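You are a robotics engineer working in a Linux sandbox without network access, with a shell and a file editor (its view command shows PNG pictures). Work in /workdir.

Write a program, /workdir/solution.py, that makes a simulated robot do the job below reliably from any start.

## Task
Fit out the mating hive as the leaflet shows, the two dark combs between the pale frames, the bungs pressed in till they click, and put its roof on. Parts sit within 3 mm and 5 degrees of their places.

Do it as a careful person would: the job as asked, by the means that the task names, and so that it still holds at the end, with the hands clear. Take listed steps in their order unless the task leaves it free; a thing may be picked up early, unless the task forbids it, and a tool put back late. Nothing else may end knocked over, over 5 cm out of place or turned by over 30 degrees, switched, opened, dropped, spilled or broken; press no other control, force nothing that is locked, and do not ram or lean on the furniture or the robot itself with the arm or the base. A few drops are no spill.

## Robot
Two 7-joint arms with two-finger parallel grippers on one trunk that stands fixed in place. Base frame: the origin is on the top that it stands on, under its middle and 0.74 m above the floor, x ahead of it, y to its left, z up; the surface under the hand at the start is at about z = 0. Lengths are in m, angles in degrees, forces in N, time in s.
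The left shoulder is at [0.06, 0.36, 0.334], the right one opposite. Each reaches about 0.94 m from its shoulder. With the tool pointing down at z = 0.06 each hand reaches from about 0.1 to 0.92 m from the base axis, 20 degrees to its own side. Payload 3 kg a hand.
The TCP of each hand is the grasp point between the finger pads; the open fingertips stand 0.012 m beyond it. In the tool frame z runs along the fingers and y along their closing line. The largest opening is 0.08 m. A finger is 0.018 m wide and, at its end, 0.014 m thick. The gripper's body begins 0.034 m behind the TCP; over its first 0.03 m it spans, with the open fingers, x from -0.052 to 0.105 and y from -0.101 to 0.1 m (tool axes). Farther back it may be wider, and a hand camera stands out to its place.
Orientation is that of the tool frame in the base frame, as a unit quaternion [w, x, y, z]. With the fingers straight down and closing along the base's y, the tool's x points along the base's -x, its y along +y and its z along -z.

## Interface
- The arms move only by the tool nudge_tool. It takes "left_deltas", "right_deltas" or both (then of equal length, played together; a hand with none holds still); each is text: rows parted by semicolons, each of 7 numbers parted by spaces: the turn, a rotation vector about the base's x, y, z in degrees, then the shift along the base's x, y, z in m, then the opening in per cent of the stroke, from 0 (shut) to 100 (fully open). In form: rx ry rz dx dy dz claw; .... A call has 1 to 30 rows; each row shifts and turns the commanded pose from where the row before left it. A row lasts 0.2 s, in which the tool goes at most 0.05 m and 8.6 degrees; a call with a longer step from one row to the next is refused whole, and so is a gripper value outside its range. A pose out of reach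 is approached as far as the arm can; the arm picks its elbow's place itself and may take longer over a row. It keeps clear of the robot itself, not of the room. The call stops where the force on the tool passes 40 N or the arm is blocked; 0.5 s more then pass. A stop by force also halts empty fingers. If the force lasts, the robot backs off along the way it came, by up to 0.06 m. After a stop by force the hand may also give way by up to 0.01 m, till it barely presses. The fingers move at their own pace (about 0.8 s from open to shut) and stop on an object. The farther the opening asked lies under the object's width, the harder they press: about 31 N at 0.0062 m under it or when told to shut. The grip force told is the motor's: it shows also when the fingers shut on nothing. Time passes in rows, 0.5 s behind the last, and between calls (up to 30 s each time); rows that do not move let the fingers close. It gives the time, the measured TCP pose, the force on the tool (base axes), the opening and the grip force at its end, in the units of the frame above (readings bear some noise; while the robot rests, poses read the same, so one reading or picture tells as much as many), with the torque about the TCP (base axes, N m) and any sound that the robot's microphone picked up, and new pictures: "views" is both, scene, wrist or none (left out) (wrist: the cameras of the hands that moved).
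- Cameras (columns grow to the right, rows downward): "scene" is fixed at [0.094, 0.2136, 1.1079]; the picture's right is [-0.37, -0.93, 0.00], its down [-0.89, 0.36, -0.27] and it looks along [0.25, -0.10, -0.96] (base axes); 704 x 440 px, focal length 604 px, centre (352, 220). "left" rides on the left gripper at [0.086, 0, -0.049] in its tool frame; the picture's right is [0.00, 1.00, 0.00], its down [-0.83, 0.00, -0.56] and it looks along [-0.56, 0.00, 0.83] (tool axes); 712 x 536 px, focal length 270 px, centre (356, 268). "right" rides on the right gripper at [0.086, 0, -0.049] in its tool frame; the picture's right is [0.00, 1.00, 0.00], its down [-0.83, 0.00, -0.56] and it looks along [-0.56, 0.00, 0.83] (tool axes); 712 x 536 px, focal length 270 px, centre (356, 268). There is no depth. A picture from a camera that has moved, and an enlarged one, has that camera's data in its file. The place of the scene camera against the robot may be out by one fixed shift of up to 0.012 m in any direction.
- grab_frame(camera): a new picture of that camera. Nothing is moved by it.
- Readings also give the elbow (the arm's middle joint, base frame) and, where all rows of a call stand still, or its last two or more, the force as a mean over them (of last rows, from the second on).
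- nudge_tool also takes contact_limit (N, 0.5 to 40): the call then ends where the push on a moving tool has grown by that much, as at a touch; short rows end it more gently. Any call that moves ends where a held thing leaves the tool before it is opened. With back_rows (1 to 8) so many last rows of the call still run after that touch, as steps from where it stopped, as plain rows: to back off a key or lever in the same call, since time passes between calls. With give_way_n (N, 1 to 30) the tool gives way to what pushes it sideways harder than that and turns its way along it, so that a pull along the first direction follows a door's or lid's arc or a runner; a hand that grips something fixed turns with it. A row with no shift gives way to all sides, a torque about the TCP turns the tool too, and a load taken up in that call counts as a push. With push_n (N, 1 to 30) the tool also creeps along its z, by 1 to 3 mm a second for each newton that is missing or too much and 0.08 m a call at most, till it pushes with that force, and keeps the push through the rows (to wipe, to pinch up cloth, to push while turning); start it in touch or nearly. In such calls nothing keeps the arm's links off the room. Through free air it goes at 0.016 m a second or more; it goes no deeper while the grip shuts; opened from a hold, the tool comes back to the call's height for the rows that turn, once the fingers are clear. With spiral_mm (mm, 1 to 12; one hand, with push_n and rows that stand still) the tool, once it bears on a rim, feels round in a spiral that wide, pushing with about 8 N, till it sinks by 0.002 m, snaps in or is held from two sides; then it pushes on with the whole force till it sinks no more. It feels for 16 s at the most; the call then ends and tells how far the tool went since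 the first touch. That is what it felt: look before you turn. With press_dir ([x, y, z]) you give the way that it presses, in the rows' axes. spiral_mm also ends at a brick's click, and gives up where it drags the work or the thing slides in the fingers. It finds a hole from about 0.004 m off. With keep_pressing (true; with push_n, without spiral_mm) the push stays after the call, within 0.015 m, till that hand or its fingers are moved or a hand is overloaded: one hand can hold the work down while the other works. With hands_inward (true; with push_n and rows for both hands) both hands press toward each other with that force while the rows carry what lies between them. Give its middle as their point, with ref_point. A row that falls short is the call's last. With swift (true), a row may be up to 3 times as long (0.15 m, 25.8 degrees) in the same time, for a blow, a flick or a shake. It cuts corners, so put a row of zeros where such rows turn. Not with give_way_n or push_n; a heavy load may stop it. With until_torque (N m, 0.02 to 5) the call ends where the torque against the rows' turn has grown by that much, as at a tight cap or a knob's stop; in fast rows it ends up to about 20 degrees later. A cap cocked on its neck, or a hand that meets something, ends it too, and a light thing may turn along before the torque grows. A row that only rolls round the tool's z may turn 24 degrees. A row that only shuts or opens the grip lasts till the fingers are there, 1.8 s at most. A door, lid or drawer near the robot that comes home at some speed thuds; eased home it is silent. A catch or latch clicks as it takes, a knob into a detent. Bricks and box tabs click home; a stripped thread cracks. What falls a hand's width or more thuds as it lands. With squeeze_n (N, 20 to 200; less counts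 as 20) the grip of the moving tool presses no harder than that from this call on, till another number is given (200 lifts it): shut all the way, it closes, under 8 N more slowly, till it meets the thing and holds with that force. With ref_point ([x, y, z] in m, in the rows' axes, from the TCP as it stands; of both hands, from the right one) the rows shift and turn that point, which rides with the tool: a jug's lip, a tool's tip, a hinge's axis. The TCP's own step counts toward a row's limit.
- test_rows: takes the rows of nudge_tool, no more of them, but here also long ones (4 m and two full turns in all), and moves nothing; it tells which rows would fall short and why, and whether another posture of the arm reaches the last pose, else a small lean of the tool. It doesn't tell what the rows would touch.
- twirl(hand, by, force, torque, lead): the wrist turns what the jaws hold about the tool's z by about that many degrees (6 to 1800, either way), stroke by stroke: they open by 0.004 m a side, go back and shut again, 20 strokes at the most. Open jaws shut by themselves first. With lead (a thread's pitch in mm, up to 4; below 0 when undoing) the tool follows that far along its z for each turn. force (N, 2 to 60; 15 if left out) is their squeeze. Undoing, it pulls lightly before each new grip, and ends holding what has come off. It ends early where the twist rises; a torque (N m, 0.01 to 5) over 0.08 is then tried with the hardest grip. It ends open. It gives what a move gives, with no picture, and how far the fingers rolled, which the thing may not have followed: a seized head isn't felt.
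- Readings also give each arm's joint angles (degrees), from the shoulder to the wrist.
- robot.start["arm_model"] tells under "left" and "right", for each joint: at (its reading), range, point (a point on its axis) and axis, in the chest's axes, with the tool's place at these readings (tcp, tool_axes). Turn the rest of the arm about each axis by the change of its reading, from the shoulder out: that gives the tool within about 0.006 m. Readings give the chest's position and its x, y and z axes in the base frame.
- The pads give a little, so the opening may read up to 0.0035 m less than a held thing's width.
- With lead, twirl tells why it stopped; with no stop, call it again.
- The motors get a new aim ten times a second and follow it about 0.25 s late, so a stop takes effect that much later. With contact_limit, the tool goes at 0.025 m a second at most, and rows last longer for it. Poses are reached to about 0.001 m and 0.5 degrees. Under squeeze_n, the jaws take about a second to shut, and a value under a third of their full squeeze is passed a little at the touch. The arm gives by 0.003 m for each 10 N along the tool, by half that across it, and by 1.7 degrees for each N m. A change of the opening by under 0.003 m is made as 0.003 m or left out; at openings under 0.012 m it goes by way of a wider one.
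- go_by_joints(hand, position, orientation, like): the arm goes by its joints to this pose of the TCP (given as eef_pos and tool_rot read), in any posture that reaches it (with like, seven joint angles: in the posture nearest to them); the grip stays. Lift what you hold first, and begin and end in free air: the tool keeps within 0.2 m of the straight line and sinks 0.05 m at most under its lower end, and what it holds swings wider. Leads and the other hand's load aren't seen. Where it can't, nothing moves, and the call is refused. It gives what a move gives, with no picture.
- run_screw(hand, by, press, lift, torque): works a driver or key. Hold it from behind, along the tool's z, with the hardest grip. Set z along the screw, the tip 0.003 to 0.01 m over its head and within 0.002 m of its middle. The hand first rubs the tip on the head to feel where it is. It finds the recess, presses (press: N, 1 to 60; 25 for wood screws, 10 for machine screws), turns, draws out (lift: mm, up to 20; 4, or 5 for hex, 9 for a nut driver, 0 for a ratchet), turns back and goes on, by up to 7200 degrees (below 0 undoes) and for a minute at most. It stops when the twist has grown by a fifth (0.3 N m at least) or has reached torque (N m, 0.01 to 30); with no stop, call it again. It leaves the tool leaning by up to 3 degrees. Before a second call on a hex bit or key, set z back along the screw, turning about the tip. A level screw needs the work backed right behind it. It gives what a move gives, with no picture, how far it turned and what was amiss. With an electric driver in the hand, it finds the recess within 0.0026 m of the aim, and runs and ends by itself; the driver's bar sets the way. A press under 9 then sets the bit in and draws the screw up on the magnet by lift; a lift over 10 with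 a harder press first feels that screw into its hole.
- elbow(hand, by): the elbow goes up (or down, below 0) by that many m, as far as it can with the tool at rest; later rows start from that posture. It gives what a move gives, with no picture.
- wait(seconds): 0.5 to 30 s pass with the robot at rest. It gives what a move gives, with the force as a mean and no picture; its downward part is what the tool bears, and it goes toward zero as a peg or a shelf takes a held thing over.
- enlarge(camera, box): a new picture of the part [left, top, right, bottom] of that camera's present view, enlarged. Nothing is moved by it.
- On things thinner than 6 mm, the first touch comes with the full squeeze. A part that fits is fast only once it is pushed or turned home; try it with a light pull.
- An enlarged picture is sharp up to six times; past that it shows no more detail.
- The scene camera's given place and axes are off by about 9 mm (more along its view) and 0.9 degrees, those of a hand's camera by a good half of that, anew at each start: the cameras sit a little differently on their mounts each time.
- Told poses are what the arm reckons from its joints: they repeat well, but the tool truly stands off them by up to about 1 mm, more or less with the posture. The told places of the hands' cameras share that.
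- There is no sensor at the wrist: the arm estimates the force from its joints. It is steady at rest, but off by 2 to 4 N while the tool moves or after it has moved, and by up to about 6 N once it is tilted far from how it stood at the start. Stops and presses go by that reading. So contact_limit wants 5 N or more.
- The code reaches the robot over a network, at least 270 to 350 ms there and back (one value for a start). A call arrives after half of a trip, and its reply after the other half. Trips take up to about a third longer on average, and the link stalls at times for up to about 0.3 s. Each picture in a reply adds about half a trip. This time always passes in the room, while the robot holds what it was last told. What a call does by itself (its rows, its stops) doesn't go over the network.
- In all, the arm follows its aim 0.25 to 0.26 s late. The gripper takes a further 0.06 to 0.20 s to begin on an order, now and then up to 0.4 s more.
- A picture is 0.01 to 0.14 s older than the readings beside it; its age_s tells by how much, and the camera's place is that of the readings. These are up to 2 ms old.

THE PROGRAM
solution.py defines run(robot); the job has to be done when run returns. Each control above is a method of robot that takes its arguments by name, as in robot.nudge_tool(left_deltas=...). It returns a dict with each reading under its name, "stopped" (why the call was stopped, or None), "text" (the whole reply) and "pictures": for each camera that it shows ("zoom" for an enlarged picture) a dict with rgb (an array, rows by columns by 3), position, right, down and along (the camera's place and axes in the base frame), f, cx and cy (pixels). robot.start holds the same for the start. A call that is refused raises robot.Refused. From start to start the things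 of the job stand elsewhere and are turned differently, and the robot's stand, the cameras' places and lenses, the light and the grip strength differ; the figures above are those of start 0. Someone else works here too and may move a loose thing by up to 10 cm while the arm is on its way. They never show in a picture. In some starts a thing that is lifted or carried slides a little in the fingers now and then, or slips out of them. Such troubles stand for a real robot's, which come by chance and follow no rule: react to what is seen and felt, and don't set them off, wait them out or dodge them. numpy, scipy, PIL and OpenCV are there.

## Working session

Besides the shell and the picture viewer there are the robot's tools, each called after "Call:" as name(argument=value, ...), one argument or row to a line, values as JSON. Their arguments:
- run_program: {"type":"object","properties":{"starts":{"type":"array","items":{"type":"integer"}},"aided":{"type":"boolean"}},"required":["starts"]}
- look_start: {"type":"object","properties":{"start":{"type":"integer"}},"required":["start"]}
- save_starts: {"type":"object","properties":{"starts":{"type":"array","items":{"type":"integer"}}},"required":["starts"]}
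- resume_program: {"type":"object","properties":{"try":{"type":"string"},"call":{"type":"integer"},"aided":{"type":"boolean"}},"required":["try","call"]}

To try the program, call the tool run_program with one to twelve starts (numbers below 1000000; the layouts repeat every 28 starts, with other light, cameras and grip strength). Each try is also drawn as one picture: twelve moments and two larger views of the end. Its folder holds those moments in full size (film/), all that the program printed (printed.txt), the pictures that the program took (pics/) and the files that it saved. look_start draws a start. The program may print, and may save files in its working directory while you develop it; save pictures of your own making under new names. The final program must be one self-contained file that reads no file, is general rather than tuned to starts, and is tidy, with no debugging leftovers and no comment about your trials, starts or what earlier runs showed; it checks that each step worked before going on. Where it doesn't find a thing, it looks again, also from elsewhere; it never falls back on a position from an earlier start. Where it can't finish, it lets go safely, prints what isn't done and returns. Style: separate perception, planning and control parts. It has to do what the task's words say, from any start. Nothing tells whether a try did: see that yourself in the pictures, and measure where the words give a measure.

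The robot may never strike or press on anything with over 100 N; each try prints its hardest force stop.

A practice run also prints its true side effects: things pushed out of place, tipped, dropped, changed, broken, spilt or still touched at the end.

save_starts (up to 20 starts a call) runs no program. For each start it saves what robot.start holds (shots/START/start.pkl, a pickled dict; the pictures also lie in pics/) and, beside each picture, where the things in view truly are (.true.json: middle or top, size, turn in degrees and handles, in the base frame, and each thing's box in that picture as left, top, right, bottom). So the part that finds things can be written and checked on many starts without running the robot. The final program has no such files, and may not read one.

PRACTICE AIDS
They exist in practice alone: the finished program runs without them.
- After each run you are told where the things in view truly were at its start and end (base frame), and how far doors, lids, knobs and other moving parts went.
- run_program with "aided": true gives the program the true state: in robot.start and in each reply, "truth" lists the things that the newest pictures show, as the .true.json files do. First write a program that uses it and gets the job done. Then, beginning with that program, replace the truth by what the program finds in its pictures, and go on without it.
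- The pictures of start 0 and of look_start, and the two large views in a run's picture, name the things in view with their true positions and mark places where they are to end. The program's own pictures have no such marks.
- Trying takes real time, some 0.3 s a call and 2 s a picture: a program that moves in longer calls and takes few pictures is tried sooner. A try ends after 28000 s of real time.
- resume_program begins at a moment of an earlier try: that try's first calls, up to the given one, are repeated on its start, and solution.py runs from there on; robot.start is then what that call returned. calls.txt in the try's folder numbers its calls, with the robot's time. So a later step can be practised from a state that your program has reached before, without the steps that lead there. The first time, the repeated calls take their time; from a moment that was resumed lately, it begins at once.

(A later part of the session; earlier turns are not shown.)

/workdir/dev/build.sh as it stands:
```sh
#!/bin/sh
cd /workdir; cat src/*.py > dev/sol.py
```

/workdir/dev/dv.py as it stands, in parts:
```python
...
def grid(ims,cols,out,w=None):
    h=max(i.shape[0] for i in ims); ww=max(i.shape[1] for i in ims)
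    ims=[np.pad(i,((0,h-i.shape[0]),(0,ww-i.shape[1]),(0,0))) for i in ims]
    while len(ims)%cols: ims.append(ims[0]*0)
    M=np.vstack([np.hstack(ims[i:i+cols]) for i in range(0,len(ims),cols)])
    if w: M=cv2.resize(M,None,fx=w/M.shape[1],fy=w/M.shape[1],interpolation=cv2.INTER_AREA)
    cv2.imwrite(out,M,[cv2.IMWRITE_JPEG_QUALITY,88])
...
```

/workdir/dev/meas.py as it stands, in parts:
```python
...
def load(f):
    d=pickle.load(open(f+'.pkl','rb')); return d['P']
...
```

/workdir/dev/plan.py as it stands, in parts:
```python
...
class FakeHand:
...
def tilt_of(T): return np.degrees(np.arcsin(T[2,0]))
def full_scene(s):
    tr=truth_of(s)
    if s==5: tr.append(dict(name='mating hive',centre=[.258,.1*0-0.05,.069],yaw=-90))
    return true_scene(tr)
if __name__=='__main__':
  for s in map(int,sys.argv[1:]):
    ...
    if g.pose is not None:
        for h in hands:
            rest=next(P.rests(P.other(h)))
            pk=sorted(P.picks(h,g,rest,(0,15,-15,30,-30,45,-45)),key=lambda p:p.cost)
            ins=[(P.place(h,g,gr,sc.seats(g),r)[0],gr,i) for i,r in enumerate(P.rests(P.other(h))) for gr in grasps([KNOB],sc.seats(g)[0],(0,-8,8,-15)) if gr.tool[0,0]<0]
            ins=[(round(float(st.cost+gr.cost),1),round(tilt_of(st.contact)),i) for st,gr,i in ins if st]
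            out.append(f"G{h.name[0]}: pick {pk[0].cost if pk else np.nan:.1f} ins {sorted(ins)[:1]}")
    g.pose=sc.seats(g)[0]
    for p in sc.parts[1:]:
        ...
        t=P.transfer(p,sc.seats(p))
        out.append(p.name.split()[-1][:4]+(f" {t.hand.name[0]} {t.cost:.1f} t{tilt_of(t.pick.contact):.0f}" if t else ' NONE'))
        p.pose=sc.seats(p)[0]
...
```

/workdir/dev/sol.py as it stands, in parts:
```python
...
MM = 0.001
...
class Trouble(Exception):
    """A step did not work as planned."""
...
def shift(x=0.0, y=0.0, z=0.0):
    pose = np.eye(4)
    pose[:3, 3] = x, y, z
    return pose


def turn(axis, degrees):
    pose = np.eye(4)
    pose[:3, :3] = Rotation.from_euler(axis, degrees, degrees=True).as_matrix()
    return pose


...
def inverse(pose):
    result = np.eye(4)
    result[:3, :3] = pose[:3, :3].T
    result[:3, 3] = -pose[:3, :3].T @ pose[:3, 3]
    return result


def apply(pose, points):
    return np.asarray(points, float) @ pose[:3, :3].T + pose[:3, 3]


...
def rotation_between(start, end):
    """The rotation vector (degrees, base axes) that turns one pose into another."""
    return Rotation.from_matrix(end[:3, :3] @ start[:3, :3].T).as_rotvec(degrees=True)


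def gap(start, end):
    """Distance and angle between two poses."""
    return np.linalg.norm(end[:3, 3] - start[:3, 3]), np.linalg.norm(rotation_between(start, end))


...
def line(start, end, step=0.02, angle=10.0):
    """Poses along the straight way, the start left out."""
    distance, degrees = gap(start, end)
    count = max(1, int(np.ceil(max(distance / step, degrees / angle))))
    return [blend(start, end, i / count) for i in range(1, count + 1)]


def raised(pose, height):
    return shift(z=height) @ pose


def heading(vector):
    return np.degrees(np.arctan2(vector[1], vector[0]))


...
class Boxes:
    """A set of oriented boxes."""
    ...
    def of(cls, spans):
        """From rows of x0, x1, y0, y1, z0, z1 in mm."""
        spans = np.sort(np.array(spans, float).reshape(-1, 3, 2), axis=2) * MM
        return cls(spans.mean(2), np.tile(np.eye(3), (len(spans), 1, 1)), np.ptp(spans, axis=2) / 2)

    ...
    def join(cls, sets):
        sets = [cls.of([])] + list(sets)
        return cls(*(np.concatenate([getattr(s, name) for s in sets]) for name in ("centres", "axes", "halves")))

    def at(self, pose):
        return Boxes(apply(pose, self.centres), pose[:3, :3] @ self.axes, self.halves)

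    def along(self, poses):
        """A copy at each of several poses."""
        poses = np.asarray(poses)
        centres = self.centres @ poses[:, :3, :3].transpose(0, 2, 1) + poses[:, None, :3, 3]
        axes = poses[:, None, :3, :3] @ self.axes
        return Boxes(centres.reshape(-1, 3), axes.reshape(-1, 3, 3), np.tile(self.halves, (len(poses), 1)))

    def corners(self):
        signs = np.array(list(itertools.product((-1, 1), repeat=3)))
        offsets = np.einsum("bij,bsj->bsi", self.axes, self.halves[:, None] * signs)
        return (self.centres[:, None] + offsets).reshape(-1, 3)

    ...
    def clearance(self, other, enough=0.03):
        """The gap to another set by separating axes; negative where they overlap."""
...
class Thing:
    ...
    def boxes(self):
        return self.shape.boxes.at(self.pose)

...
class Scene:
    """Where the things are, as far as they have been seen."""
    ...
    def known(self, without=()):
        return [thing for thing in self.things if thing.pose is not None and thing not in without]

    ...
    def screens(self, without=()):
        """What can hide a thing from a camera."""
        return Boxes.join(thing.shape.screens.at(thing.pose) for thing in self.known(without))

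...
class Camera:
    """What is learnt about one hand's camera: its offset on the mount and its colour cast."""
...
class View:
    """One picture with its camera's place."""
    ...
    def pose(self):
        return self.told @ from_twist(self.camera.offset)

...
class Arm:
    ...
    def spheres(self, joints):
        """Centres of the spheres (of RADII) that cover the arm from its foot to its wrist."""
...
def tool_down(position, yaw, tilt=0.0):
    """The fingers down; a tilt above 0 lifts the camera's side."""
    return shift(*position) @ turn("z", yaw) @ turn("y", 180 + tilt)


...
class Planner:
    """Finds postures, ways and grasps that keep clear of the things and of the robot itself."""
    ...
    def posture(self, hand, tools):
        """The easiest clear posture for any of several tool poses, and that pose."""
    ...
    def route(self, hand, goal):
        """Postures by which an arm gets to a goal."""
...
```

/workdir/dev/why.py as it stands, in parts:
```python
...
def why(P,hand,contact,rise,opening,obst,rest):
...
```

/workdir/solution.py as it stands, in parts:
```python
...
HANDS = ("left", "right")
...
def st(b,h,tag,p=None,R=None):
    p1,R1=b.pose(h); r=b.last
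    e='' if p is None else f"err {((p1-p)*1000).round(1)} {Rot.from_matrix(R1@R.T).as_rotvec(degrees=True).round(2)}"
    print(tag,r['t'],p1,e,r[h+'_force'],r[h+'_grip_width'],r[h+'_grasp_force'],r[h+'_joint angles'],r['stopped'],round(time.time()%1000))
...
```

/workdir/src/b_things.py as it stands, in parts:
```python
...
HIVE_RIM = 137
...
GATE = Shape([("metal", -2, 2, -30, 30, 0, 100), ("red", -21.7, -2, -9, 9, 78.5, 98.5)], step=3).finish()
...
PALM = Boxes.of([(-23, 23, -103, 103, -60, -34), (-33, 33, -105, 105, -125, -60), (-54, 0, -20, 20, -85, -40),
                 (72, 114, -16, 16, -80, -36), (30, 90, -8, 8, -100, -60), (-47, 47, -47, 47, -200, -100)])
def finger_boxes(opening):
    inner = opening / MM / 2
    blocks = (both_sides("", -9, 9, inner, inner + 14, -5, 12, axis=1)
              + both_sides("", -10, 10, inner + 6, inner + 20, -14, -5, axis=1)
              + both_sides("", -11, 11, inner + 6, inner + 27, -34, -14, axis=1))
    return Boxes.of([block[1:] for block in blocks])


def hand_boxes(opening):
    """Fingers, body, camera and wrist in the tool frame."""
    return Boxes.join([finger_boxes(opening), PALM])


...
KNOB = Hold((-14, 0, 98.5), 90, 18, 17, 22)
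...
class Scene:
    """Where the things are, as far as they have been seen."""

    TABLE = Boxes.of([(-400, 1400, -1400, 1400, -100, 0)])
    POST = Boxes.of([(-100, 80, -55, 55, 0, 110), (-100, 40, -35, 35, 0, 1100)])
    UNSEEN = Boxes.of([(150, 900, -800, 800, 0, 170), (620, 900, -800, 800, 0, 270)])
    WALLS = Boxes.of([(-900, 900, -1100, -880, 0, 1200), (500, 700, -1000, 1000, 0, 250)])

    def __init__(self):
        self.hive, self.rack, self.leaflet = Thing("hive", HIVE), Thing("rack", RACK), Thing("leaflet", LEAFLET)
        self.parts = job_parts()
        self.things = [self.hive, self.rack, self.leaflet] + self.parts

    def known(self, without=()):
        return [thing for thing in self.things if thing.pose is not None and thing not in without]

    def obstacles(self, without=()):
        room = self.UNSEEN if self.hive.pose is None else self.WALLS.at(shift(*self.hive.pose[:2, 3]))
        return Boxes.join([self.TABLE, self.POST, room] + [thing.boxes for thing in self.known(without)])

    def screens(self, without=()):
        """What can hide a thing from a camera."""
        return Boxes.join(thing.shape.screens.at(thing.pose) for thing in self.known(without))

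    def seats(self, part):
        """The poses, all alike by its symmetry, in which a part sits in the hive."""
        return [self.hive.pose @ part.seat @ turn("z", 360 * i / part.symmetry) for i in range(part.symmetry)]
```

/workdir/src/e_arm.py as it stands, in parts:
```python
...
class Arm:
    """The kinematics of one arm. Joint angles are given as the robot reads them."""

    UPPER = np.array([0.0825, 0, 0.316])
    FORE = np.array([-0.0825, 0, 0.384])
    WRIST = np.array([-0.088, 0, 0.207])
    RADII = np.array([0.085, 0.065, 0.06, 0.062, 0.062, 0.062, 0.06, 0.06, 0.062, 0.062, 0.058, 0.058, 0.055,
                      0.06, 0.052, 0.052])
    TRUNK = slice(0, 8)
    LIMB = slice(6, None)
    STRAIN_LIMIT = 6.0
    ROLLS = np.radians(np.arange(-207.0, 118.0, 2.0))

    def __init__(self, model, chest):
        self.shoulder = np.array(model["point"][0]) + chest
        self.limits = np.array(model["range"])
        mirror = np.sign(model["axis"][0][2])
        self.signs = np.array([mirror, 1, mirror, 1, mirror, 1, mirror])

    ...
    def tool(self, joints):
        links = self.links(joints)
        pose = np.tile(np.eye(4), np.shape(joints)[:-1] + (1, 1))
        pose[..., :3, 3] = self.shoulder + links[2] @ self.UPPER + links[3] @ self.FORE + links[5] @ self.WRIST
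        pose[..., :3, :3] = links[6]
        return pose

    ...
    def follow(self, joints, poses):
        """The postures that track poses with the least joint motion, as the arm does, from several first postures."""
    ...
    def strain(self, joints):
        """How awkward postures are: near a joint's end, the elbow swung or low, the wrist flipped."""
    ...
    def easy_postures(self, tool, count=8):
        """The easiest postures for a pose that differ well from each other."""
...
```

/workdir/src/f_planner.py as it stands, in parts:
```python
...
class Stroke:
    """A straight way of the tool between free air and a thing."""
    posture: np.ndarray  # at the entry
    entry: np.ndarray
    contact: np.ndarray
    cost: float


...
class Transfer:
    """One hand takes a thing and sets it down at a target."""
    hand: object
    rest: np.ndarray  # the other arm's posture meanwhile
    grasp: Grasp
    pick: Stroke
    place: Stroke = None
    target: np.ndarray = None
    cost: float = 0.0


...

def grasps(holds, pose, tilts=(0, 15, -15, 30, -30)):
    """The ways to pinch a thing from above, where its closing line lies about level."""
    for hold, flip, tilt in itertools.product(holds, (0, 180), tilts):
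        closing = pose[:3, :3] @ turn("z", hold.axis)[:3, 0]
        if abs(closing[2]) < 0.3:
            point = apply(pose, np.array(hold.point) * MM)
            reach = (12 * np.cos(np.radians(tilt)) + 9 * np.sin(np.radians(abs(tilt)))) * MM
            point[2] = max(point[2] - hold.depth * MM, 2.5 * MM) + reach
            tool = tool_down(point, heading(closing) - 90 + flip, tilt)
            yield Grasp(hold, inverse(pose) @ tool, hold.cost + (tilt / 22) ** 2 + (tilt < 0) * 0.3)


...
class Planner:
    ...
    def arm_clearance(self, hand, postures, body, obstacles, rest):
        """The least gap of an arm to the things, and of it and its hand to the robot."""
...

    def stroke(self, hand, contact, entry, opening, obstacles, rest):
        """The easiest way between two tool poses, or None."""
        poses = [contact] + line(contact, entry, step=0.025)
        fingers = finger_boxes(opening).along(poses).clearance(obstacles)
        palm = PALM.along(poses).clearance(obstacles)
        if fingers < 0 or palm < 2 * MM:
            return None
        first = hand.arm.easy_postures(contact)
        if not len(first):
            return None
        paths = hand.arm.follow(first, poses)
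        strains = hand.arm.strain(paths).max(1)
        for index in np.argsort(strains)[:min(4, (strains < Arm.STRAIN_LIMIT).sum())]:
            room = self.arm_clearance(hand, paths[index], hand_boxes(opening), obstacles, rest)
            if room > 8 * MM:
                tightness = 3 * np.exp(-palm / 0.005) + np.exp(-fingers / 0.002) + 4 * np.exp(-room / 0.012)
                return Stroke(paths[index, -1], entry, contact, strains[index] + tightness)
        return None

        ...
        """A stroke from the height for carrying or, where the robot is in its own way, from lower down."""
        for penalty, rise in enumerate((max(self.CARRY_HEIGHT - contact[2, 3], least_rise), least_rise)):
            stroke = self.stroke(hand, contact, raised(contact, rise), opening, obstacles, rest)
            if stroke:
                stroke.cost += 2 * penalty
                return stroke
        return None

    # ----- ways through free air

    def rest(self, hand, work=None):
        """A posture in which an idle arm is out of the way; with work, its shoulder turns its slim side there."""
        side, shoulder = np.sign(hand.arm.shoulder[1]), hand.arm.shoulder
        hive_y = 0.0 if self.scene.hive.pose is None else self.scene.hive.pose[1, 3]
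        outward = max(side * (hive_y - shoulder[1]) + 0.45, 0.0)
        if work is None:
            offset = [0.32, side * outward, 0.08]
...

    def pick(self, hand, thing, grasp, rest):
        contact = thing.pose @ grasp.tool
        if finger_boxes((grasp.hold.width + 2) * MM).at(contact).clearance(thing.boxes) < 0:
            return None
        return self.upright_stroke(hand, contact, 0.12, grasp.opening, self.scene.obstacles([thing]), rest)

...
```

```bash
cd /workdir && python3 - <<'E'
p='src/b_things.py'; s=open(p).read()
s=s.replace("    POST = Boxes.of([(-100, 80, -55, 55, 0, 110), (-100, 40, -35, 35, 0, 1100)])\n",
"    POST = Boxes.join([Boxes.of([(-100, 60, -55, 55, 0, 80), (-100, 90, -30, 30, 80, 130)]),\n                       Boxes.of([(-25, 25, -22, 22, 0, 1000)]).at(shift(-0.005, 0, 0.12) @ turn(\"y\", -10))])\n")
open(p,'w').write(s)
p='src/f_planner.py'; s=open(p).read()
s=s.replace("def grasps(holds, pose, tilts=(0, 15, -15, 30, -30)):","def grasps(holds, pose, tilts=(0, 15, -15, 30, -30, 38, 45)):")
i=s.index('    def pick(self, hand, thing, grasp, rest):')
s=s[:i]+'''    def reach(self, hand, contact, least_rise, opening, obstacles):
        """A stroke down to a pose, with the other arm in its usual rest or turned away."""
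        other = self.other(hand)
        for penalty, rise in enumerate((max(self.CARRY_HEIGHT - contact[2, 3], least_rise), least_rise)):
            stroke = self.stroke(hand, contact, raised(contact, rise), opening, obstacles)
            if stroke:
                stroke.cost += 2 * penalty
                return stroke
        return None

    def pick(self, hand, thing, grasp):
        contact = thing.pose @ grasp.tool
        if (finger_boxes((grasp.hold.width + 2) * MM).at(contact).clearance(thing.boxes) < 0
                or PALM.at(contact).clearance(thing.boxes) < 3 * MM):
            return None
        return self.reach(hand, contact, 0.12, grasp.opening, self.scene.obstacles([thing]))

    def place(self, hand, thing, grasp, targets):
        """The best stroke that sets a held thing down at one of the targets, and that target."""
        obstacles, options = self.scene.obstacles([thing]), []
        for target in targets:
            contact = raised(target @ grasp.tool, grasp.hold.drop * MM)
            rise = 0.07 if thing.shape is GATE else max((HIVE_RIM + 20) * MM - target[2, 3], 0.06)
            stroke = self.reach(hand, contact, rise, (grasp.hold.width + 1) * MM, obstacles)
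            options += [(stroke, target)] if stroke else []
        return min(options, key=lambda option: option[0].cost, default=(None, None))

    def picks(self, thing, hands):
        """The ways to take a thing, the easiest first."""
        plans = []
        for hand, grasp in itertools.product(hands, grasps(thing.holds, thing.pose)):
            stroke = self.pick(hand, thing, grasp)
            plans += [Transfer(hand, grasp, stroke, cost=grasp.cost + stroke.cost)] if stroke else []
        return sorted(plans, key=lambda plan: plan.cost)

    def transfer(self, thing, targets):
        """The easiest way for one hand to bring a thing to one of the targets, or None."""
        best = None
        for plan in self.picks(thing, self.hands):
            if best and plan.cost + 0.3 > best.cost:
                break
            plan.place, plan.target = self.place(plan.hand, thing, plan.grasp, targets)
            plan.cost += plan.place.cost if plan.place else np.inf
            best = plan if plan.cost < (best.cost if best else np.inf) else best
        return best


'''
i=s.index('    def stroke(self, hand, contact, entry'); j=s.index('    # ----- ways through free air')
s=s[:i]+'''    def stroke(self, hand, contact, entry, opening, obstacles, rests=None):
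        """The easiest way between two tool poses, or None."""
        poses = [contact] + line(contact, entry, step=0.025)
        fingers = finger_boxes(opening).along(poses).clearance(obstacles)
        palm = PALM.along(poses).clearance(obstacles)
        first = hand.arm.easy_postures(contact) if fingers > 0 and palm > 2 * MM else []
        if not len(first):
            return None
        paths = hand.arm.follow(first, poses)
        strains = hand.arm.strain(paths).max(1)
        tightness = 3 * np.exp(-palm / 0.005) + np.exp(-fingers / 0.002)
        rests = rests or (self.rest(self.other(hand)), self.rest(self.other(hand), contact))
        best = None
        for index in np.argsort(strains)[:(strains < Arm.STRAIN_LIMIT).sum()]:
            for effort, rest in enumerate(rests):
                cost = strains[index] + tightness + effort
                if best is None or cost + 0.4 < best.cost:
                    room = self.arm_clearance(hand, paths[index], hand_boxes(opening), obstacles, rest)
                    cost += 4 * np.exp(-room / 0.012)
                    if room > 5 * MM and (best is None or cost < best.cost):
                        best = Stroke(paths[index, -1], rest, entry, contact, cost)
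        return best

'''+s[j:]
s=s.replace("    posture: np.ndarray  # at the entry\n","    posture: np.ndarray  # at the entry\n    rest: np.ndarray  # the other arm's posture meanwhile\n")
s=s.replace("    hand: object\n    rest: np.ndarray  # the other arm's posture meanwhile\n","    hand: object\n")
s=s.replace('''        """A stroke down to a pose, with the other arm in its usual rest or turned away."""
        other = self.other(hand)
''','''        """A stroke down from the height for carrying or, where the robot is in its own way, from lower."""
''')
open(p,'w').write(s)
p='src/e_arm.py'; s=open(p).read()
s=s.replace("STRAIN_LIMIT = 6.0","STRAIN_LIMIT = 7.0")
open(p,'w').write(s)
p='dev/plan.py'; s=open(p).read()
i=s.index("        for h in hands:\n"); j=s.index("    g.pose=sc.seats(g)[0]")
s=s[:i]+'''        for h in hands:
            pk=P.picks(g,[h])
            ins=[(P.place(h,g,gr,sc.seats(g))[0],gr) for gr in grasps([KNOB],sc.seats(g)[0],(0,-4,-8,-15)) if gr.tool[0,0]<0]
            ins=[(round(float(st.cost+gr.cost),1),round(tilt_of(st.contact))) for st,gr in ins if st]
            out.append(f"G{h.name[0]} {pk[0].cost if pk else np.nan:.1f} {sorted(ins)[:1]}")
'''+s[j:]
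s=s.replace("if t else ' NONE'","if t else ' NONE%d'%len(P.picks(p,hands))").replace("t{tilt_of(t.pick.contact):.0f}","t{round(tilt_of(t.pick.contact))}")
s=s.replace("out.append(p.name.split()[-1][:4]+","if not t or t.cost>3.5: out.append(p.name.split()[-1][:4]+")
s=s.replace("[.258,.1*0-0.05,.069]","[.258,-0.1,.069]")
open(p,'w').write(s)
E
sh dev/build.sh; export OMP_NUM_THREADS=1 OPENBLAS_NUM_THREADS=1; (python3 dev/plan.py $(seq 0 13) > /tmp/p1 &  python3 dev/plan.py $(seq 14 27) > /tmp/p2; wait); cat /tmp/p1 /tmp/p2 | sed 's/ t0//g; s/ | /|/g; s/pick //g'
```

```text
0 4s Gl nan [(5.5, 0)]|Gr nan [(1.9, -8)]|bung l 5.0 t15
1 5s Gl 1.5 []|Gr 5.1 [(2.3, 0)]|feed r 7.5 t15|fram l 3.5 t30|bung l 3.7 t30
2 6s Gl 2.1 [(2.3, -8)]|Gr nan [(2.3, -8)]
3 7s Gl 2.7 [(2.3, 0)]|Gr 2.2 []|boar r 6.2 t38
4 5s Gl 3.5 [(1.9, -8)]|Gr 3.6 [(5.5, 0)]|feed l 6.8 t15|boar r 9.8 t45
5 7s Gl 1.1 [(2.0, -8)]|Gr 1.3 [(9.3, 0)]|feed r 8.9 t15|boar NONE0|roof NONE0
6 5s Gl nan [(2.3, 0)]|Gr nan []
7 6s Gl 2.6 [(2.3, 0)]|Gr 1.7 []|feed r 7.4 t15|boar r 7.2 t45
8 5s Gl nan [(5.5, 0)]|Gr nan [(1.9, -8)]|feed r 3.6|bung l 4.2 t30|bung l 6.1 t38
9 6s Gl nan [(5.6, 0)]|Gr nan []|boar r 7.8 t45|roof r 5.0 t38
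10 7s Gl 6.4 [(5.6, 0)]|Gr 3.5 []|boar r 5.1 t38|roof r 5.0 t38
11 5s Gl 8.5 [(5.5, 0)]|Gr nan [(1.9, -8)]|feed r 3.6
12 6s Gl 3.4 [(3.4, -4)]|Gr 1.1 []|boar r 3.6 t30
13 7s Gl 3.4 [(1.9, -8)]|Gr 4.1 [(5.5, 0)]|feed l 4.8 t-15|boar r 7.2 t45
14 5s feed NONE0|boar NONE0|bung r 3.7 t15
15 9s Gl 1.1 [(5.6, 0)]|Gr 1.6 []|boar r 5.2 t38|roof r 4.9 t38
16 4s Gl nan [(2.3, -8)]|Gr nan [(2.3, -8)]|boar NONE0|bung r 4.5 t-15
17 4s Gl 2.8 [(5.5, 0)]|Gr nan [(1.9, -8)]
18 4s Gl nan [(5.5, 0)]|Gr nan [(1.9, -8)]|feed NONE0
19 5s Gl 0.9 [(2.3, -8)]|Gr 0.9 [(2.3, -8)]|feed r 4.0 t15
20 4s Gl 2.1 [(1.9, -8)]|Gr 2.0 [(5.5, 0)]|boar r 3.6 t30
21 5s Gl nan [(2.3, -8)]|Gr nan [(2.3, -8)]|bung r 4.5 t-15
22 7s Gl 2.2 [(5.6, 0)]|Gr 2.2 []|feed l 4.2|boar r 7.9 t45|roof r 5.0 t38
23 6s Gl nan [(2.3, 0)]|Gr nan []|boar r 4.8 t38
24 8s Gl 3.9 [(1.9, -8)]|Gr 2.1 [(5.5, 0)]|boar r 5.5 t38
25 4s Gl 3.8 []|Gr nan [(2.3, 0)]|fram l 3.5 t30
26 7s Gl 1.3 [(3.0, -8)]|Gr 1.1 []|boar r 4.3 t38
27 5s Gl nan [(5.6, 0)]|Gr nan []|feed l 3.8|boar r 6.1 t38|bung l 3.7 t-15|roof r 5.0 t38
```

```bash
cd /workdir && cat > dev/top.py <<'E'
from plan import *
def plan_image(sc,title,extra=(),k=520,x0=.0,x1=.85,half=.55):
    hy=sc.hive.pose[1,3]; W,H=int(2*half*k),int((x1-x0)*k); im=np.full((H,W,3),255,np.uint8)
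    def px(p): return np.stack([(hy+half-p[:,1])*k,(x1-p[:,0])*k],1).astype(np.int32)
    for t in sc.known():
        cv2.polylines(im,[cv2.convexHull(px(t.boxes.corners()))],True,(0,0,0) if t.name!='gate' else (0,0,255),1,cv2.LINE_AA)
        if t.name=='gate': cv2.circle(im,tuple(px(apply(t.pose,[[-.012,0,.088]]))[0].tolist()),4,(0,0,255),-1)
    for y in (.36,-.36): cv2.circle(im,tuple(px(np.array([[.06,y,0]]))[0].tolist()),int(.07*k),(150,150,150),2)
    cv2.circle(im,tuple(px(np.array([[.0,0,0]]))[0].tolist()),int(.06*k),(50,50,50),2)
    for b in extra: cv2.polylines(im,[cv2.convexHull(px(b.corners()))],True,(255,0,0),1,cv2.LINE_AA)
    cv2.putText(im,title,(5,20),0,.6,(0,120,0),2); cv2.rectangle(im,(0,0),(W-1,H-1),(0,0,0))
    return im
if __name__=='__main__':
    ims=[]
    for s in map(int,sys.argv[1:]):
        sc=full_scene(s); hands=[FakeHand(h) for h in HANDS]; P=Planner(sc,hands); g=sc.parts[0]; f=sc.parts[2]
        fp=f.pose; f.pose=None; pk=[P.picks(g,[h]) for h in hands]; f.pose=fp
        ims.append(plan_image(sc,f"{s} "+' '.join(f'{p[0].cost:.1f}' if p else '-' for p in pk),[Boxes.of([(-33,33,-105,105,-60,-34)]).at(p[0].pick.contact) for p in pk if p]))
    grid(ims,3,'/workdir/dev/a.jpg',1650)
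E
cd dev; python3 top.py 0 6 8 9 16 18 21 23 27
```

```text
(no output)
```

View /workdir/dev/a.jpg

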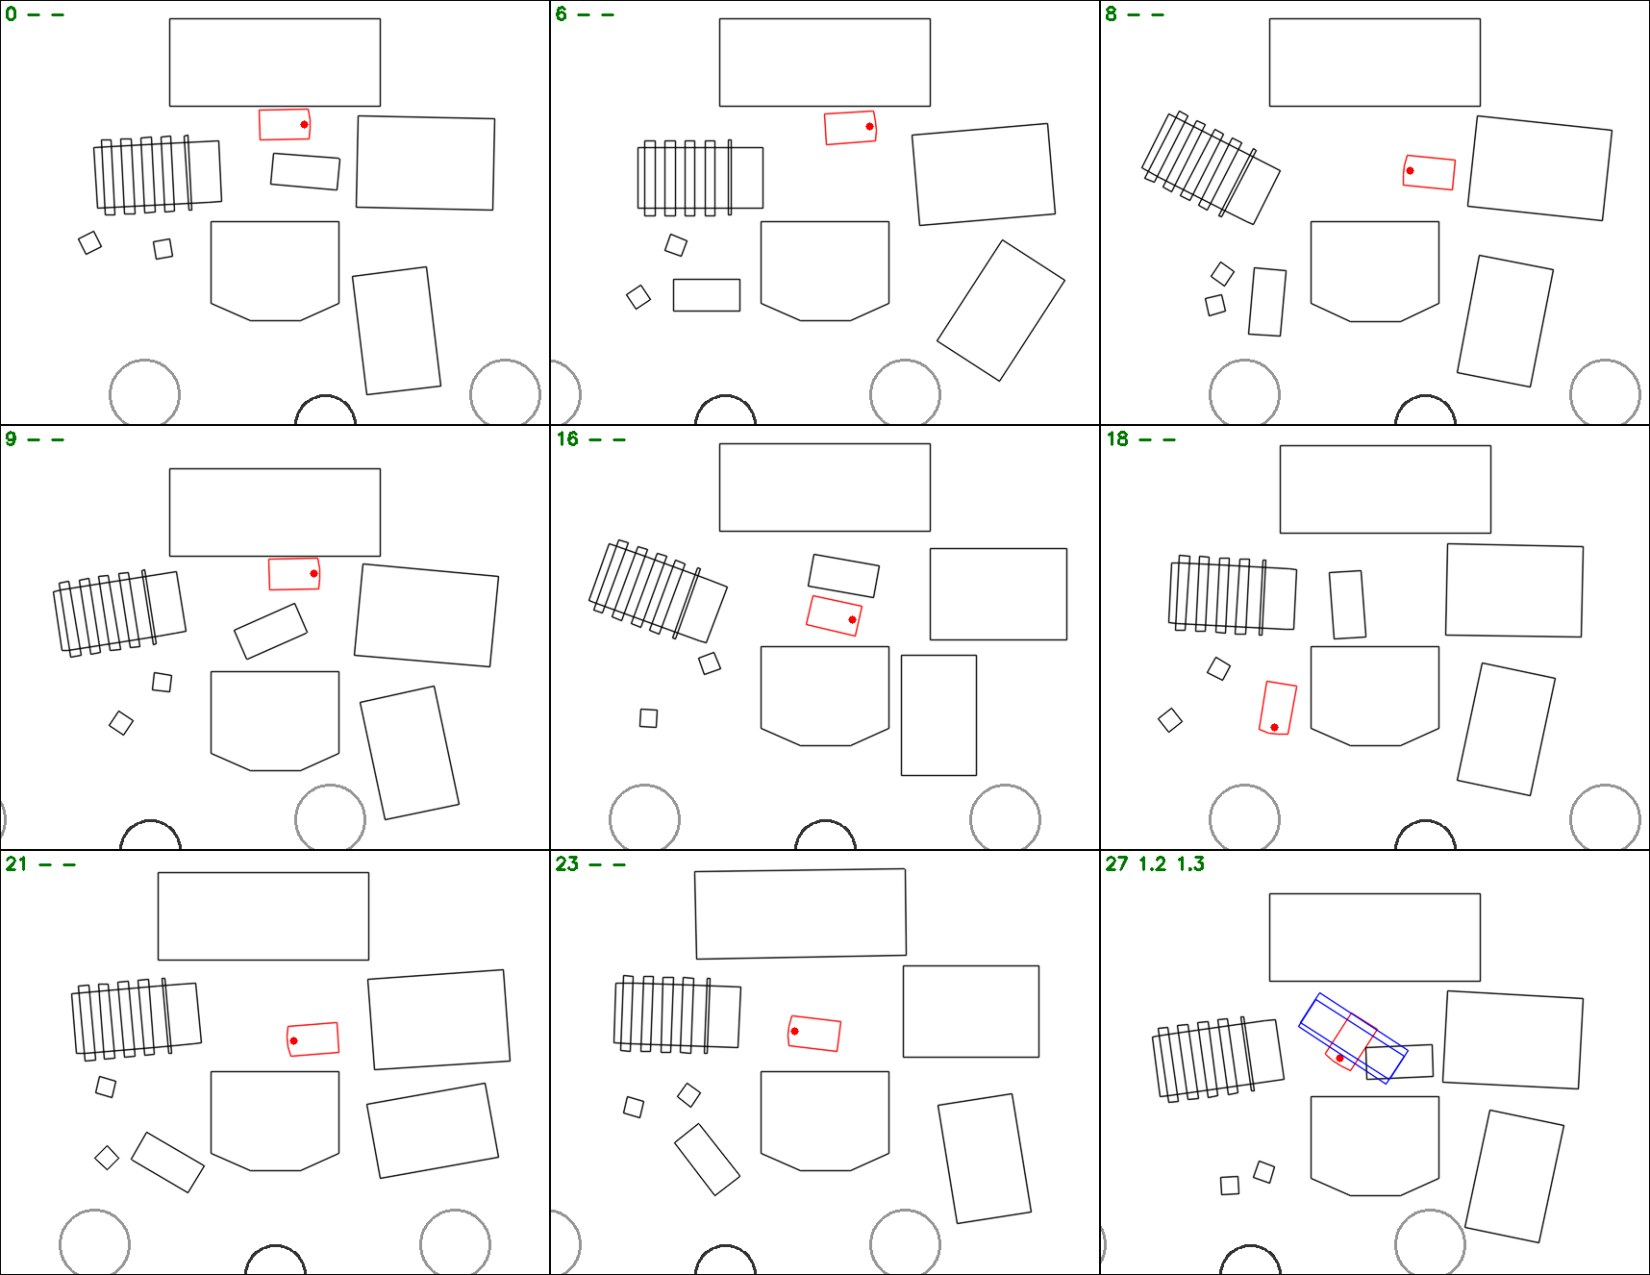

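```bash
cd /workdir
cat > src/g_control.py <<'E'
# =====================================================================================
# Control
# =====================================================================================

class Link:
    """The robot's interface and its latest reply."""

    def __init__(self, robot):
        self.robot, self.reply = robot, robot.start

    def call(self, control, **arguments):
        try:
            self.reply = getattr(self.robot, control)(**arguments)
        except self.robot.Refused as refusal:
            raise Trouble(f"{control} was refused: {refusal}") from None
        return self.reply


class Hand:
    """One arm with its gripper and camera."""

    STROKE = 0.08

    def __init__(self, link, name):
        self.link, self.name = link, name
        self.arm = Arm(link.reply["arm_model"][name], np.array(link.reply["chest position"]))
        self.camera = Camera()
        self.aim, self.opening = self.tool, self.STROKE
        self.load = self.grasp = None

    def _reading(self, name):
        return np.array(self.link.reply[f"{self.name}_{name}"])

    @property
    def tool(self):
        pose = shift(*self._reading("eef_pos"))
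        pose[:3, :3] = Rotation.from_quat(np.roll(self._reading("tool_rot"), -1)).as_matrix()
        return pose

    @property
    def joints(self):
        return self._reading("joint angles")

    @property
    def width(self):
        return float(self._reading("grip_width"))

    @property
    def force(self):
        return self._reading("force")

    @property
    def body(self):
        """The hand and what it holds, in the tool frame."""
        held = [self.load.shape.boxes.at(inverse(self.grasp.tool))] if self.load else []
        return Boxes.join([hand_boxes(self.width)] + held)

    def go(self, posture, tool=None):
        """Go to a posture by the joints."""
        tool = self.arm.tool(posture) if tool is None else tool
        reply = self.link.call("go_by_joints", hand=self.name, position=tool[:3, 3].tolist(), like=posture.tolist(),
                               orientation=np.roll(Rotation.from_matrix(tool[:3, :3]).as_quat(), 1).tolist())
        self.aim = tool
        if reply["stopped"] or gap(tool, self.tool)[0] > 0.01:
            self.aim = self.tool
            raise Trouble(f"the {self.name} arm didn't arrive: {reply['stopped']}")

    def play(self, poses, **options):
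        """Move through poses, one a row. Returns why it stopped early, or None."""
        for first in range(0, len(poses), 30):
            rows = []
            for pose in poses[first:first + 30]:
                row = np.r_[rotation_between(self.aim, pose), pose[:3, 3] - self.aim[:3, 3]]
                rows.append(" ".join(f"{value:.6f}" for value in (*row, 100 * self.opening / self.STROKE)))
                self.aim = pose
            reply = self.link.call("nudge_tool", **{f"{self.name}_deltas": "; ".join(rows)}, views="none", **options)
            short = gap(self.aim, self.tool)[0] > 0.006 and "push_n" not in options
            if reply["stopped"] or short:
                self.aim = self.tool
                return reply["stopped"] or "out of reach"
        return None

    def move(self, pose, step=0.03):
        """Move straight through free air."""
        reason = self.play(line(self.aim, pose, step, angle=6.0))
        if reason:
            raise Trouble(f"the {self.name} hand was stopped: {reason}")

    def set_opening(self, opening):
        self.opening = float(np.clip(opening, 0.0, self.STROKE))
        self.play([self.aim])

    def look(self, other):
        """A picture by this hand's camera."""
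        picture = self.link.call("grab_frame", camera=self.name)["pictures"][self.name]
        return View(picture, self.camera, self._screens(other))

    def _screens(self, other):
        """The parts of the robot that can be in this camera's way."""
        own = Boxes.join([finger_boxes(self.width), Boxes.of([(-33, 26, -105, 105, -125, -34)])]).at(self.tool)
        centres = np.vstack([self.arm.spheres(self.joints)[Arm.TRUNK], other.arm.spheres(other.joints)])
        radii = np.r_[Arm.RADII[Arm.TRUNK], Arm.RADII]
        links = Boxes(centres, np.tile(np.eye(3), (len(radii), 1, 1)), np.outer(radii, np.ones(3)))
        return Boxes.join([own, links, hand_boxes(other.width).at(other.tool), Scene.POST])


E
cat > dev/hook.py <<'E'


# ---- development hook
import pickle as _pickle, time as _time
from PIL import Image as _Image
np.set_printoptions(precision=2, suppress=True, linewidth=200)
_LOG = open("log.txt", "w")
_COUNT = [0]
def LOG(*a):
    print(*a, file=_LOG, flush=True)
def _show(T):
    return f"{(T[:3,3]*1000).round(1)} {Rotation.from_matrix(T[:3,:3]).as_euler('xyz',degrees=True).round(2)}"
def _true_pose(t):
    n,c,yaw=t['name'],np.array(t['centre']),t['yaw']
    if n=='mating hive': return shift(c[0],c[1],0)@turn('z',yaw+90)@shift(.0175,0,0)
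    if n=='entrance gate': return shift(*c)@turn('z',yaw+90)@turn('y',-t['tilt'])@shift(0.01,0,-.05)
    if n=='leaflet': return shift(c[0],c[1],0)@turn('z',yaw+90)@shift(-.0965,0,0)@turn('y',33)
    return shift(c[0],c[1],t['foot_top_z'][0])@turn('z',yaw+90)
_NAMES={'mating hive':['hive'],'frame rack':['rack'],'leaflet':['leaflet'],'entrance gate':['gate'],'queen excluder':['excluder'],'syrup feeder':['feeder'],'comb frame':['first comb','second comb'],'foundation frame':['first pale frame','second pale frame'],'crown board':['crown board'],'cork bung':['first bung','second bung'],'hive roof':['roof']}
def _use_truth(sc,tr):
    by={t.name:t for t in sc.things}; used={}
    for t in sorted(tr,key=lambda t:t['centre'][1]):
        k=used.get(t['name'],0); used[t['name']]=k+1
        if k<len(_NAMES[t['name']]): by[_NAMES[t['name']][k]].pose=_true_pose(t)
_call = Link.call
def _logged(self, control, **k):
    _COUNT[0] += 1
    try:
        r = _call(self, control, **k)
    except Trouble as e:
        LOG(f"#{_COUNT[0]} REFUSED", e); raise
    h = k.get("hand") or k.get("camera") or ("left" if "left_deltas" in k else "right")
    if control in ("grab_frame", "enlarge"):
        LOG(f"#{_COUNT[0]} t={r['t']} {control} {h}")
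    else:
        n = k.get(h + "_deltas", "").count(";") + 1
        extra = {a: b for a, b in k.items() if a not in ("hand", "position", "orientation", "like", "views", "left_deltas", "right_deltas")}
        snd = [l for l in r["text"].split("\n") if any(w in l.lower() for w in ("sound", "click", "thud", "reach", "short", "spiral", "left the", "sank", "felt"))]
        LOG(f"#{_COUNT[0]} t={r['t']} {control[:5]} {h[0]} n={n} {extra or ''} p={np.array(r[h+'_eef_pos'])*1000} F={np.array(r[h+'_force'])} w={r[h+'_grip_width']*1000:.1f} {r['stopped'] or ''} {snd or ''}")
    return r
Link.call = _logged
_View_init = View.__init__
def _saving(self, picture, camera, screens):
    _View_init(self, picture, camera, screens)
    self.tag = _COUNT[0]
    r = {k: v for k, v in _LINK[0].reply.items() if k not in ("pictures",)}
    _pickle.dump(dict(P=picture, reply=r, offset=camera.offset.copy(), screens=(screens.centres, screens.axes, screens.halves),
                      poses={t.name: t.pose for t in _SCENE[0].things}), open(f"v{_COUNT[0]:03d}.pkl", "wb"))
View.__init__ = _saving
_LINK, _SCENE = [None], [None]
_Link_init, _Scene_init = Link.__init__, Scene.__init__
def _li(self, robot): _Link_init(self, robot); _LINK[0] = self
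def _si(self): _Scene_init(self); _SCENE[0] = self
Link.__init__, Scene.__init__ = _li, _si
E
cat > /tmp/probe.py <<'E'
def travel(P,h,goal,tool=None):
    R=P.route(h,goal)
    for q in R[:-1]: h.go(q)
    h.go(R[-1],tool); LOG('  legs',len(R),'dq',np.abs(h.joints-goal).max().round(1),'err',(h.tool[:3,3]-h.aim[:3,3])*1e3,rotation_between(h.aim,h.tool))
def run(robot):
    link=Link(robot); hands=[Hand(link,h) for h in HANDS]; sc=Scene(); P=Planner(sc,hands); L,R=hands
    _use_truth(sc,robot.start['truth']); g=sc.parts[0]
    travel(P,R,P.rest(R))
    def tr(r): return [(t['centre'],t['yaw'],t['tilt']) for t in r['truth'] if t['name']=='entrance gate']
    for push,d,op,tilt in ((6,(0.04,0),0.0,0),(10,(0,0.04),0.0,0),(6,(0.0,-0.04),0.03,0),(6,(0.0,0.0),0.03,0)):
        c=apply(g.pose,[.002,0,.05])
        T=tool_down(c+[0,0,.014],-90 if push==6 and op==0 else -90)
        st=P.stroke(L,T,raised(T,.1),op,sc.obstacles([g]),[R.joints])
        L.set_opening(op)
        travel(P,L,st.posture,st.entry)
        L.look(R); print('before',tr(link.reply))
        L.move(raised(T,.012)); LOG('err',(L.tool[:3,3]-L.aim[:3,3])*1e3)
        print(L.play(line(L.aim,raised(T,-.008),.002),contact_limit=5), L.tool[:3,3]*1e3, T[:3,3]*1e3,L.force)
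        E=shift(*d,0)@L.aim
        if d==(0,0): E=shift(*L.aim[:3,3])@turn('z',30)@shift(*-L.aim[:3,3])@L.aim
        print(L.play([L.aim]*3+line(L.aim,E,.004,3),push_n=push),L.tool[:3,3]*1e3,L.force); LOG(link.reply['text'])
        L.aim=L.tool
        L.move(raised(L.aim,.1)); LOG('err',(L.tool[:3,3]-L.aim[:3,3])*1e3); L.look(R); print('after',d,tr(link.reply))
        _use_truth(sc,[t for t in link.reply['truth'] if t['name']=='entrance gate'])
E
cat > dev/mk.sh <<'E'
#!/bin/sh
# usage: mk.sh [probe.py]  -> solution.py with the development hook
cd /workdir; cat src/*.py > dev/sol.py; cat src/*.py dev/hook.py $1 > solution.py; python3 -m py_compile solution.py
E
sh dev/mk.sh /tmp/probe.py
```

```text
(no output)
```

Call:
run_program(
  starts=[23],
  aided=true,
)

```text
start 23: the program crashed; ended at 5 s after 2 calls; force stops 0; side effects: none; picture: runs/010_start23/film.png
truly, at the start (base frame, m): foundation frame middle [0.523, 0.196, 0.058], turned -92.0 degrees; comb frame middle [0.52, 0.116, 0.058], turned -92.0 degrees; comb frame middle [0.519, 0.076, 0.058], turned -92.0 degrees; foundation frame middle [0.522, 0.156, 0.058], turned -92.0 degrees; queen excluder middle [0.518, 0.036, 0.064], turned -92.0 degrees; entrance gate middle [0.483, -0.177, 0.004], turned 173.0 degrees; syrup feeder middle [0.231, 0.036, 0.053], turned -52.0 degrees; crown board middle [0.233, -0.519, 0.013], turned -171.0 degrees; hive roof middle [0.527, -0.492, 0.032], turned -90.0 degrees; cork bung middle [0.36, 0.072, 0.012], turned 55.0 degrees; cork bung middle [0.336, 0.183, 0.012], turned -105.0 degrees; leaflet middle [0.732, -0.151, 0.133], turned -89.0 degrees; frame rack middle [0.52, 0.096, 0.014], turned -92.0 degrees; mating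 hive middle [0.308, -0.2, 0.069], turned -90.0 degrees
truly, at the end (base frame, m): foundation frame middle [0.523, 0.196, 0.058], turned -92.0 degrees; comb frame middle [0.52, 0.116, 0.058], turned -92.0 degrees; comb frame middle [0.519, 0.076, 0.058], turned -92.0 degrees; foundation frame middle [0.522, 0.156, 0.058], turned -92.0 degrees; queen excluder middle [0.518, 0.036, 0.064], turned -92.0 degrees; entrance gate middle [0.483, -0.177, 0.004], turned 173.0 degrees; syrup feeder middle [0.231, 0.036, 0.053], turned -52.0 degrees; crown board middle [0.233, -0.519, 0.013], turned -171.0 degrees; hive roof middle [0.527, -0.492, 0.032], turned -90.0 degrees; cork bung middle [0.36, 0.072, 0.012], turned 55.0 degrees; cork bung middle [0.336, 0.183, 0.012], turned -105.0 degrees; frame rack middle [0.52, 0.096, 0.014], turned -92.0 degrees
Traceback (most recent call last):
  File "solution.py", line 1186, in run
    travel(P,L,st.posture,st.entry)
               ^^^^^^^^^^
AttributeError: 'NoneType' object has no attribute 'posture'
```

```bash
cd /workdir && python3 - <<'E'
s=open('/tmp/probe.py').read()
s=s.replace('''        T=tool_down(c+[0,0,.014],-90 if push==6 and op==0 else -90)
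        st=P.stroke(L,T,raised(T,.1),op,sc.obstacles([g]),[R.joints])
''','''        sts=[P.stroke(L,T,raised(T,.1),op,sc.obstacles([g]),[R.joints]) for T in (tool_down(c+[0,0,.014],y) for y in (0,180,160,200,20,-20))]
        st=min((s for s in sts if s),key=lambda s:s.cost); T=st.contact; print('yaw',heading(-T[:,0]))
''').replace("(6,(0.0,-0.04),0.03,0),(6,(0.0,0.0),0.03,0)","(6,(0.0,-0.04),0.03,0),(6,(0.0,0.0),0.03,0)").replace("turn('z',30)","turn('z',15)")
open('/tmp/probe.py','w').write(s)
E
sh dev/mk.sh /tmp/probe.py
```

```text
(no output)
```

Call:
run_program(
  starts=[23],
  aided=true,
)

```text
start 23: the program crashed; ended at 9 s after 4 calls; force stops 0; side effects: none; picture: runs/011_start23/film.png
truly, at the start (base frame, m): foundation frame middle [0.523, 0.196, 0.058], turned -92.0 degrees; comb frame middle [0.52, 0.116, 0.058], turned -92.0 degrees; comb frame middle [0.519, 0.076, 0.058], turned -92.0 degrees; foundation frame middle [0.522, 0.156, 0.058], turned -92.0 degrees; queen excluder middle [0.518, 0.036, 0.064], turned -92.0 degrees; entrance gate middle [0.483, -0.177, 0.004], turned 173.0 degrees; syrup feeder middle [0.231, 0.036, 0.053], turned -52.0 degrees; crown board middle [0.233, -0.519, 0.013], turned -171.0 degrees; hive roof middle [0.527, -0.492, 0.032], turned -90.0 degrees; cork bung middle [0.36, 0.072, 0.012], turned 55.0 degrees; cork bung middle [0.336, 0.183, 0.012], turned -105.0 degrees; leaflet middle [0.732, -0.151, 0.133], turned -89.0 degrees; frame rack middle [0.52, 0.096, 0.014], turned -92.0 degrees; mating hive middle [0.308, -0.2, 0.069], turned -90.0 degrees
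truly, at the end (base frame, m): comb frame middle [0.52, 0.116, 0.058], turned -92.0 degrees; comb frame middle [0.519, 0.076, 0.058], turned -92.0 degrees; queen excluder middle [0.518, 0.036, 0.064], turned -92.0 degrees; entrance gate middle [0.483, -0.177, 0.004], turned 173.0 degrees; syrup feeder middle [0.231, 0.036, 0.053], turned -52.0 degrees; crown board middle [0.233, -0.519, 0.013], turned -171.0 degrees; hive roof middle [0.527, -0.492, 0.032], turned -90.0 degrees; cork bung middle [0.36, 0.072, 0.012], turned 55.0 degrees; cork bung middle [0.336, 0.183, 0.012], turned -105.0 degrees; mating hive middle [0.308, -0.2, 0.069], turned -90.0 degrees; leaflet middle [0.732, -0.151, 0.133], turned -89.0 degrees; frame rack middle [0.52, 0.096, 0.014], turned -92.0 degrees
yaw 180.0
Traceback (most recent call last):
  File "solution.py", line 1187, in run
    L.look(R); print('before',tr(link.reply))
    ~~~~~~^^^
  File "solution.py", line 1106, in look
    picture = self.link.call("grab_frame", camera=self.name)["pictures"][self.name]
              ~~~~~~~~~~~~~~^^^^^^^^^^^^^^^^^^^^^^^^^^^^^^^^
  File "solution.py", line 1151, in _logged
    LOG(f"#{_COUNT[0]} t={r['t']} {control} {h}")
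                          ~^^^^^
KeyError: 't'
```

```bash
cd /workdir && cat runs/011_start23/log.txt | cut -c1-330 | head -70
```

```text
#1 t=2.2 go_by r n=1  p=[ 379.4 -650.8  414.5] F=[ 0.6  0.8 -1.9] w=79.9  
  legs 1 dq 1.4 err [-0.5 -0.8  0.5] [-0.04 -0.11 -0.13]
#2 t=4.0 nudge l n=1  p=[613.2 190.2 363.8] F=[ 0.1 -1.2 -1.7] w=0.0  
#3 t=8.5 go_by l n=1  p=[ 483.1 -180.   129.3] F=[ 1.5  0.  -1.8] w=0.0  
  legs 1 dq 0.4 err [ 0.45 -0.12 -0.34] [ 0.11 -0.11 -0.11]
```

```bash
cd /workdir && python3 - <<'E'
p='src/g_control.py'; s=open(p).read()
s=s.replace("            self.reply = getattr(self.robot, control)(**arguments)","            self.reply = {**self.reply, **getattr(self.robot, control)(**arguments)}")
open(p,'w').write(s)
E
sh dev/mk.sh /tmp/probe.py
```

```text
(no output)
```

Call:
run_program(
  starts=[23],
  aided=true,
)

```text
start 23: the program crashed; ended at 31 s after 16 calls; force stops 0; side effects: none; picture: runs/012_start23/film.png
truly, at the start (base frame, m): foundation frame middle [0.523, 0.196, 0.058], turned -92.0 degrees; comb frame middle [0.52, 0.116, 0.058], turned -92.0 degrees; comb frame middle [0.519, 0.076, 0.058], turned -92.0 degrees; foundation frame middle [0.522, 0.156, 0.058], turned -92.0 degrees; queen excluder middle [0.518, 0.036, 0.064], turned -92.0 degrees; entrance gate middle [0.483, -0.177, 0.004], turned 173.0 degrees; syrup feeder middle [0.231, 0.036, 0.053], turned -52.0 degrees; crown board middle [0.233, -0.519, 0.013], turned -171.0 degrees; hive roof middle [0.527, -0.492, 0.032], turned -90.0 degrees; cork bung middle [0.36, 0.072, 0.012], turned 55.0 degrees; cork bung middle [0.336, 0.183, 0.012], turned -105.0 degrees; leaflet middle [0.732, -0.151, 0.133], turned -89.0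 degrees; frame rack middle [0.52, 0.096, 0.014], turned -92.0 degrees; mating hive middle [0.308, -0.2, 0.069], turned -90.0 degrees
truly, at the end (base frame, m): foundation frame middle [0.523, 0.196, 0.058], turned -92.0 degrees; comb frame middle [0.52, 0.116, 0.058], turned -92.0 degrees; comb frame middle [0.519, 0.076, 0.058], turned -92.0 degrees; foundation frame middle [0.522, 0.156, 0.058], turned -92.0 degrees; queen excluder middle [0.518, 0.036, 0.064], turned -92.0 degrees; entrance gate middle [0.523, -0.138, 0.004], turned 171.0 degrees; syrup feeder middle [0.231, 0.036, 0.053], turned -52.0 degrees; crown board middle [0.233, -0.519, 0.013], turned -171.0 degrees; hive roof middle [0.527, -0.492, 0.032], turned -90.0 degrees; cork bung middle [0.36, 0.072, 0.012], turned 55.0 degrees; cork bung middle [0.336, 0.183, 0.012], turned -105.0 degrees; leaflet middle [0.732, -0.151, 0.133], turned -89.0 degrees; mating hive middle [0.308, -0.2, 0.069], turned -90.0 degrees; frame rack middle [0.52, 0.096, 0.014], turned -92.0 degrees
yaw 180.0
before [([0.483, -0.177, 0.004], 173.0, 76)]
stopped in row 8 (left hand): the force on the tool changed by as much as was asked; the commanded pose now lies on the row's line, as far along as the tool got [ 482.9 -180.3   31.3] [ 482.65 -179.88   29.64] [0.  0.1 0.3]
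None [ 522.  -181.1   31.3] [-3.4 -2.9  7.5]
after (0.04, 0) [([0.522, -0.177, 0.004], 171.0, 76)]
yaw -160.00000000000003
before [([0.522, -0.177, 0.004], 171.0, 76)]
stopped in row 8 (left hand): the force on the tool changed by as much as was asked; the commanded pose now lies on the row's line, as far along as the tool got [ 521.6 -180.    31.9] [ 521.55 -179.87   29.64] [-0.2  1.1 -1.3]
None [ 523.4 -142.1   31.9] [ 0.1 -2.1  9.3]
Traceback (most recent call last):
  File "solution.py", line 1194, in run
    L.move(raised(L.aim,.1)); LOG('err',(L.tool[:3,3]-L.aim[:3,3])*1e3); L.look(R); print('after',d,tr(link.reply))
    ~~~~~~^^^^^^^^^^^^^^^^^^
  File "solution.py", line 1098, in move
    raise Trouble(f"the {self.name} hand was stopped: {reason}")
<run_path>.Trouble: the left hand was stopped: out of reach
```

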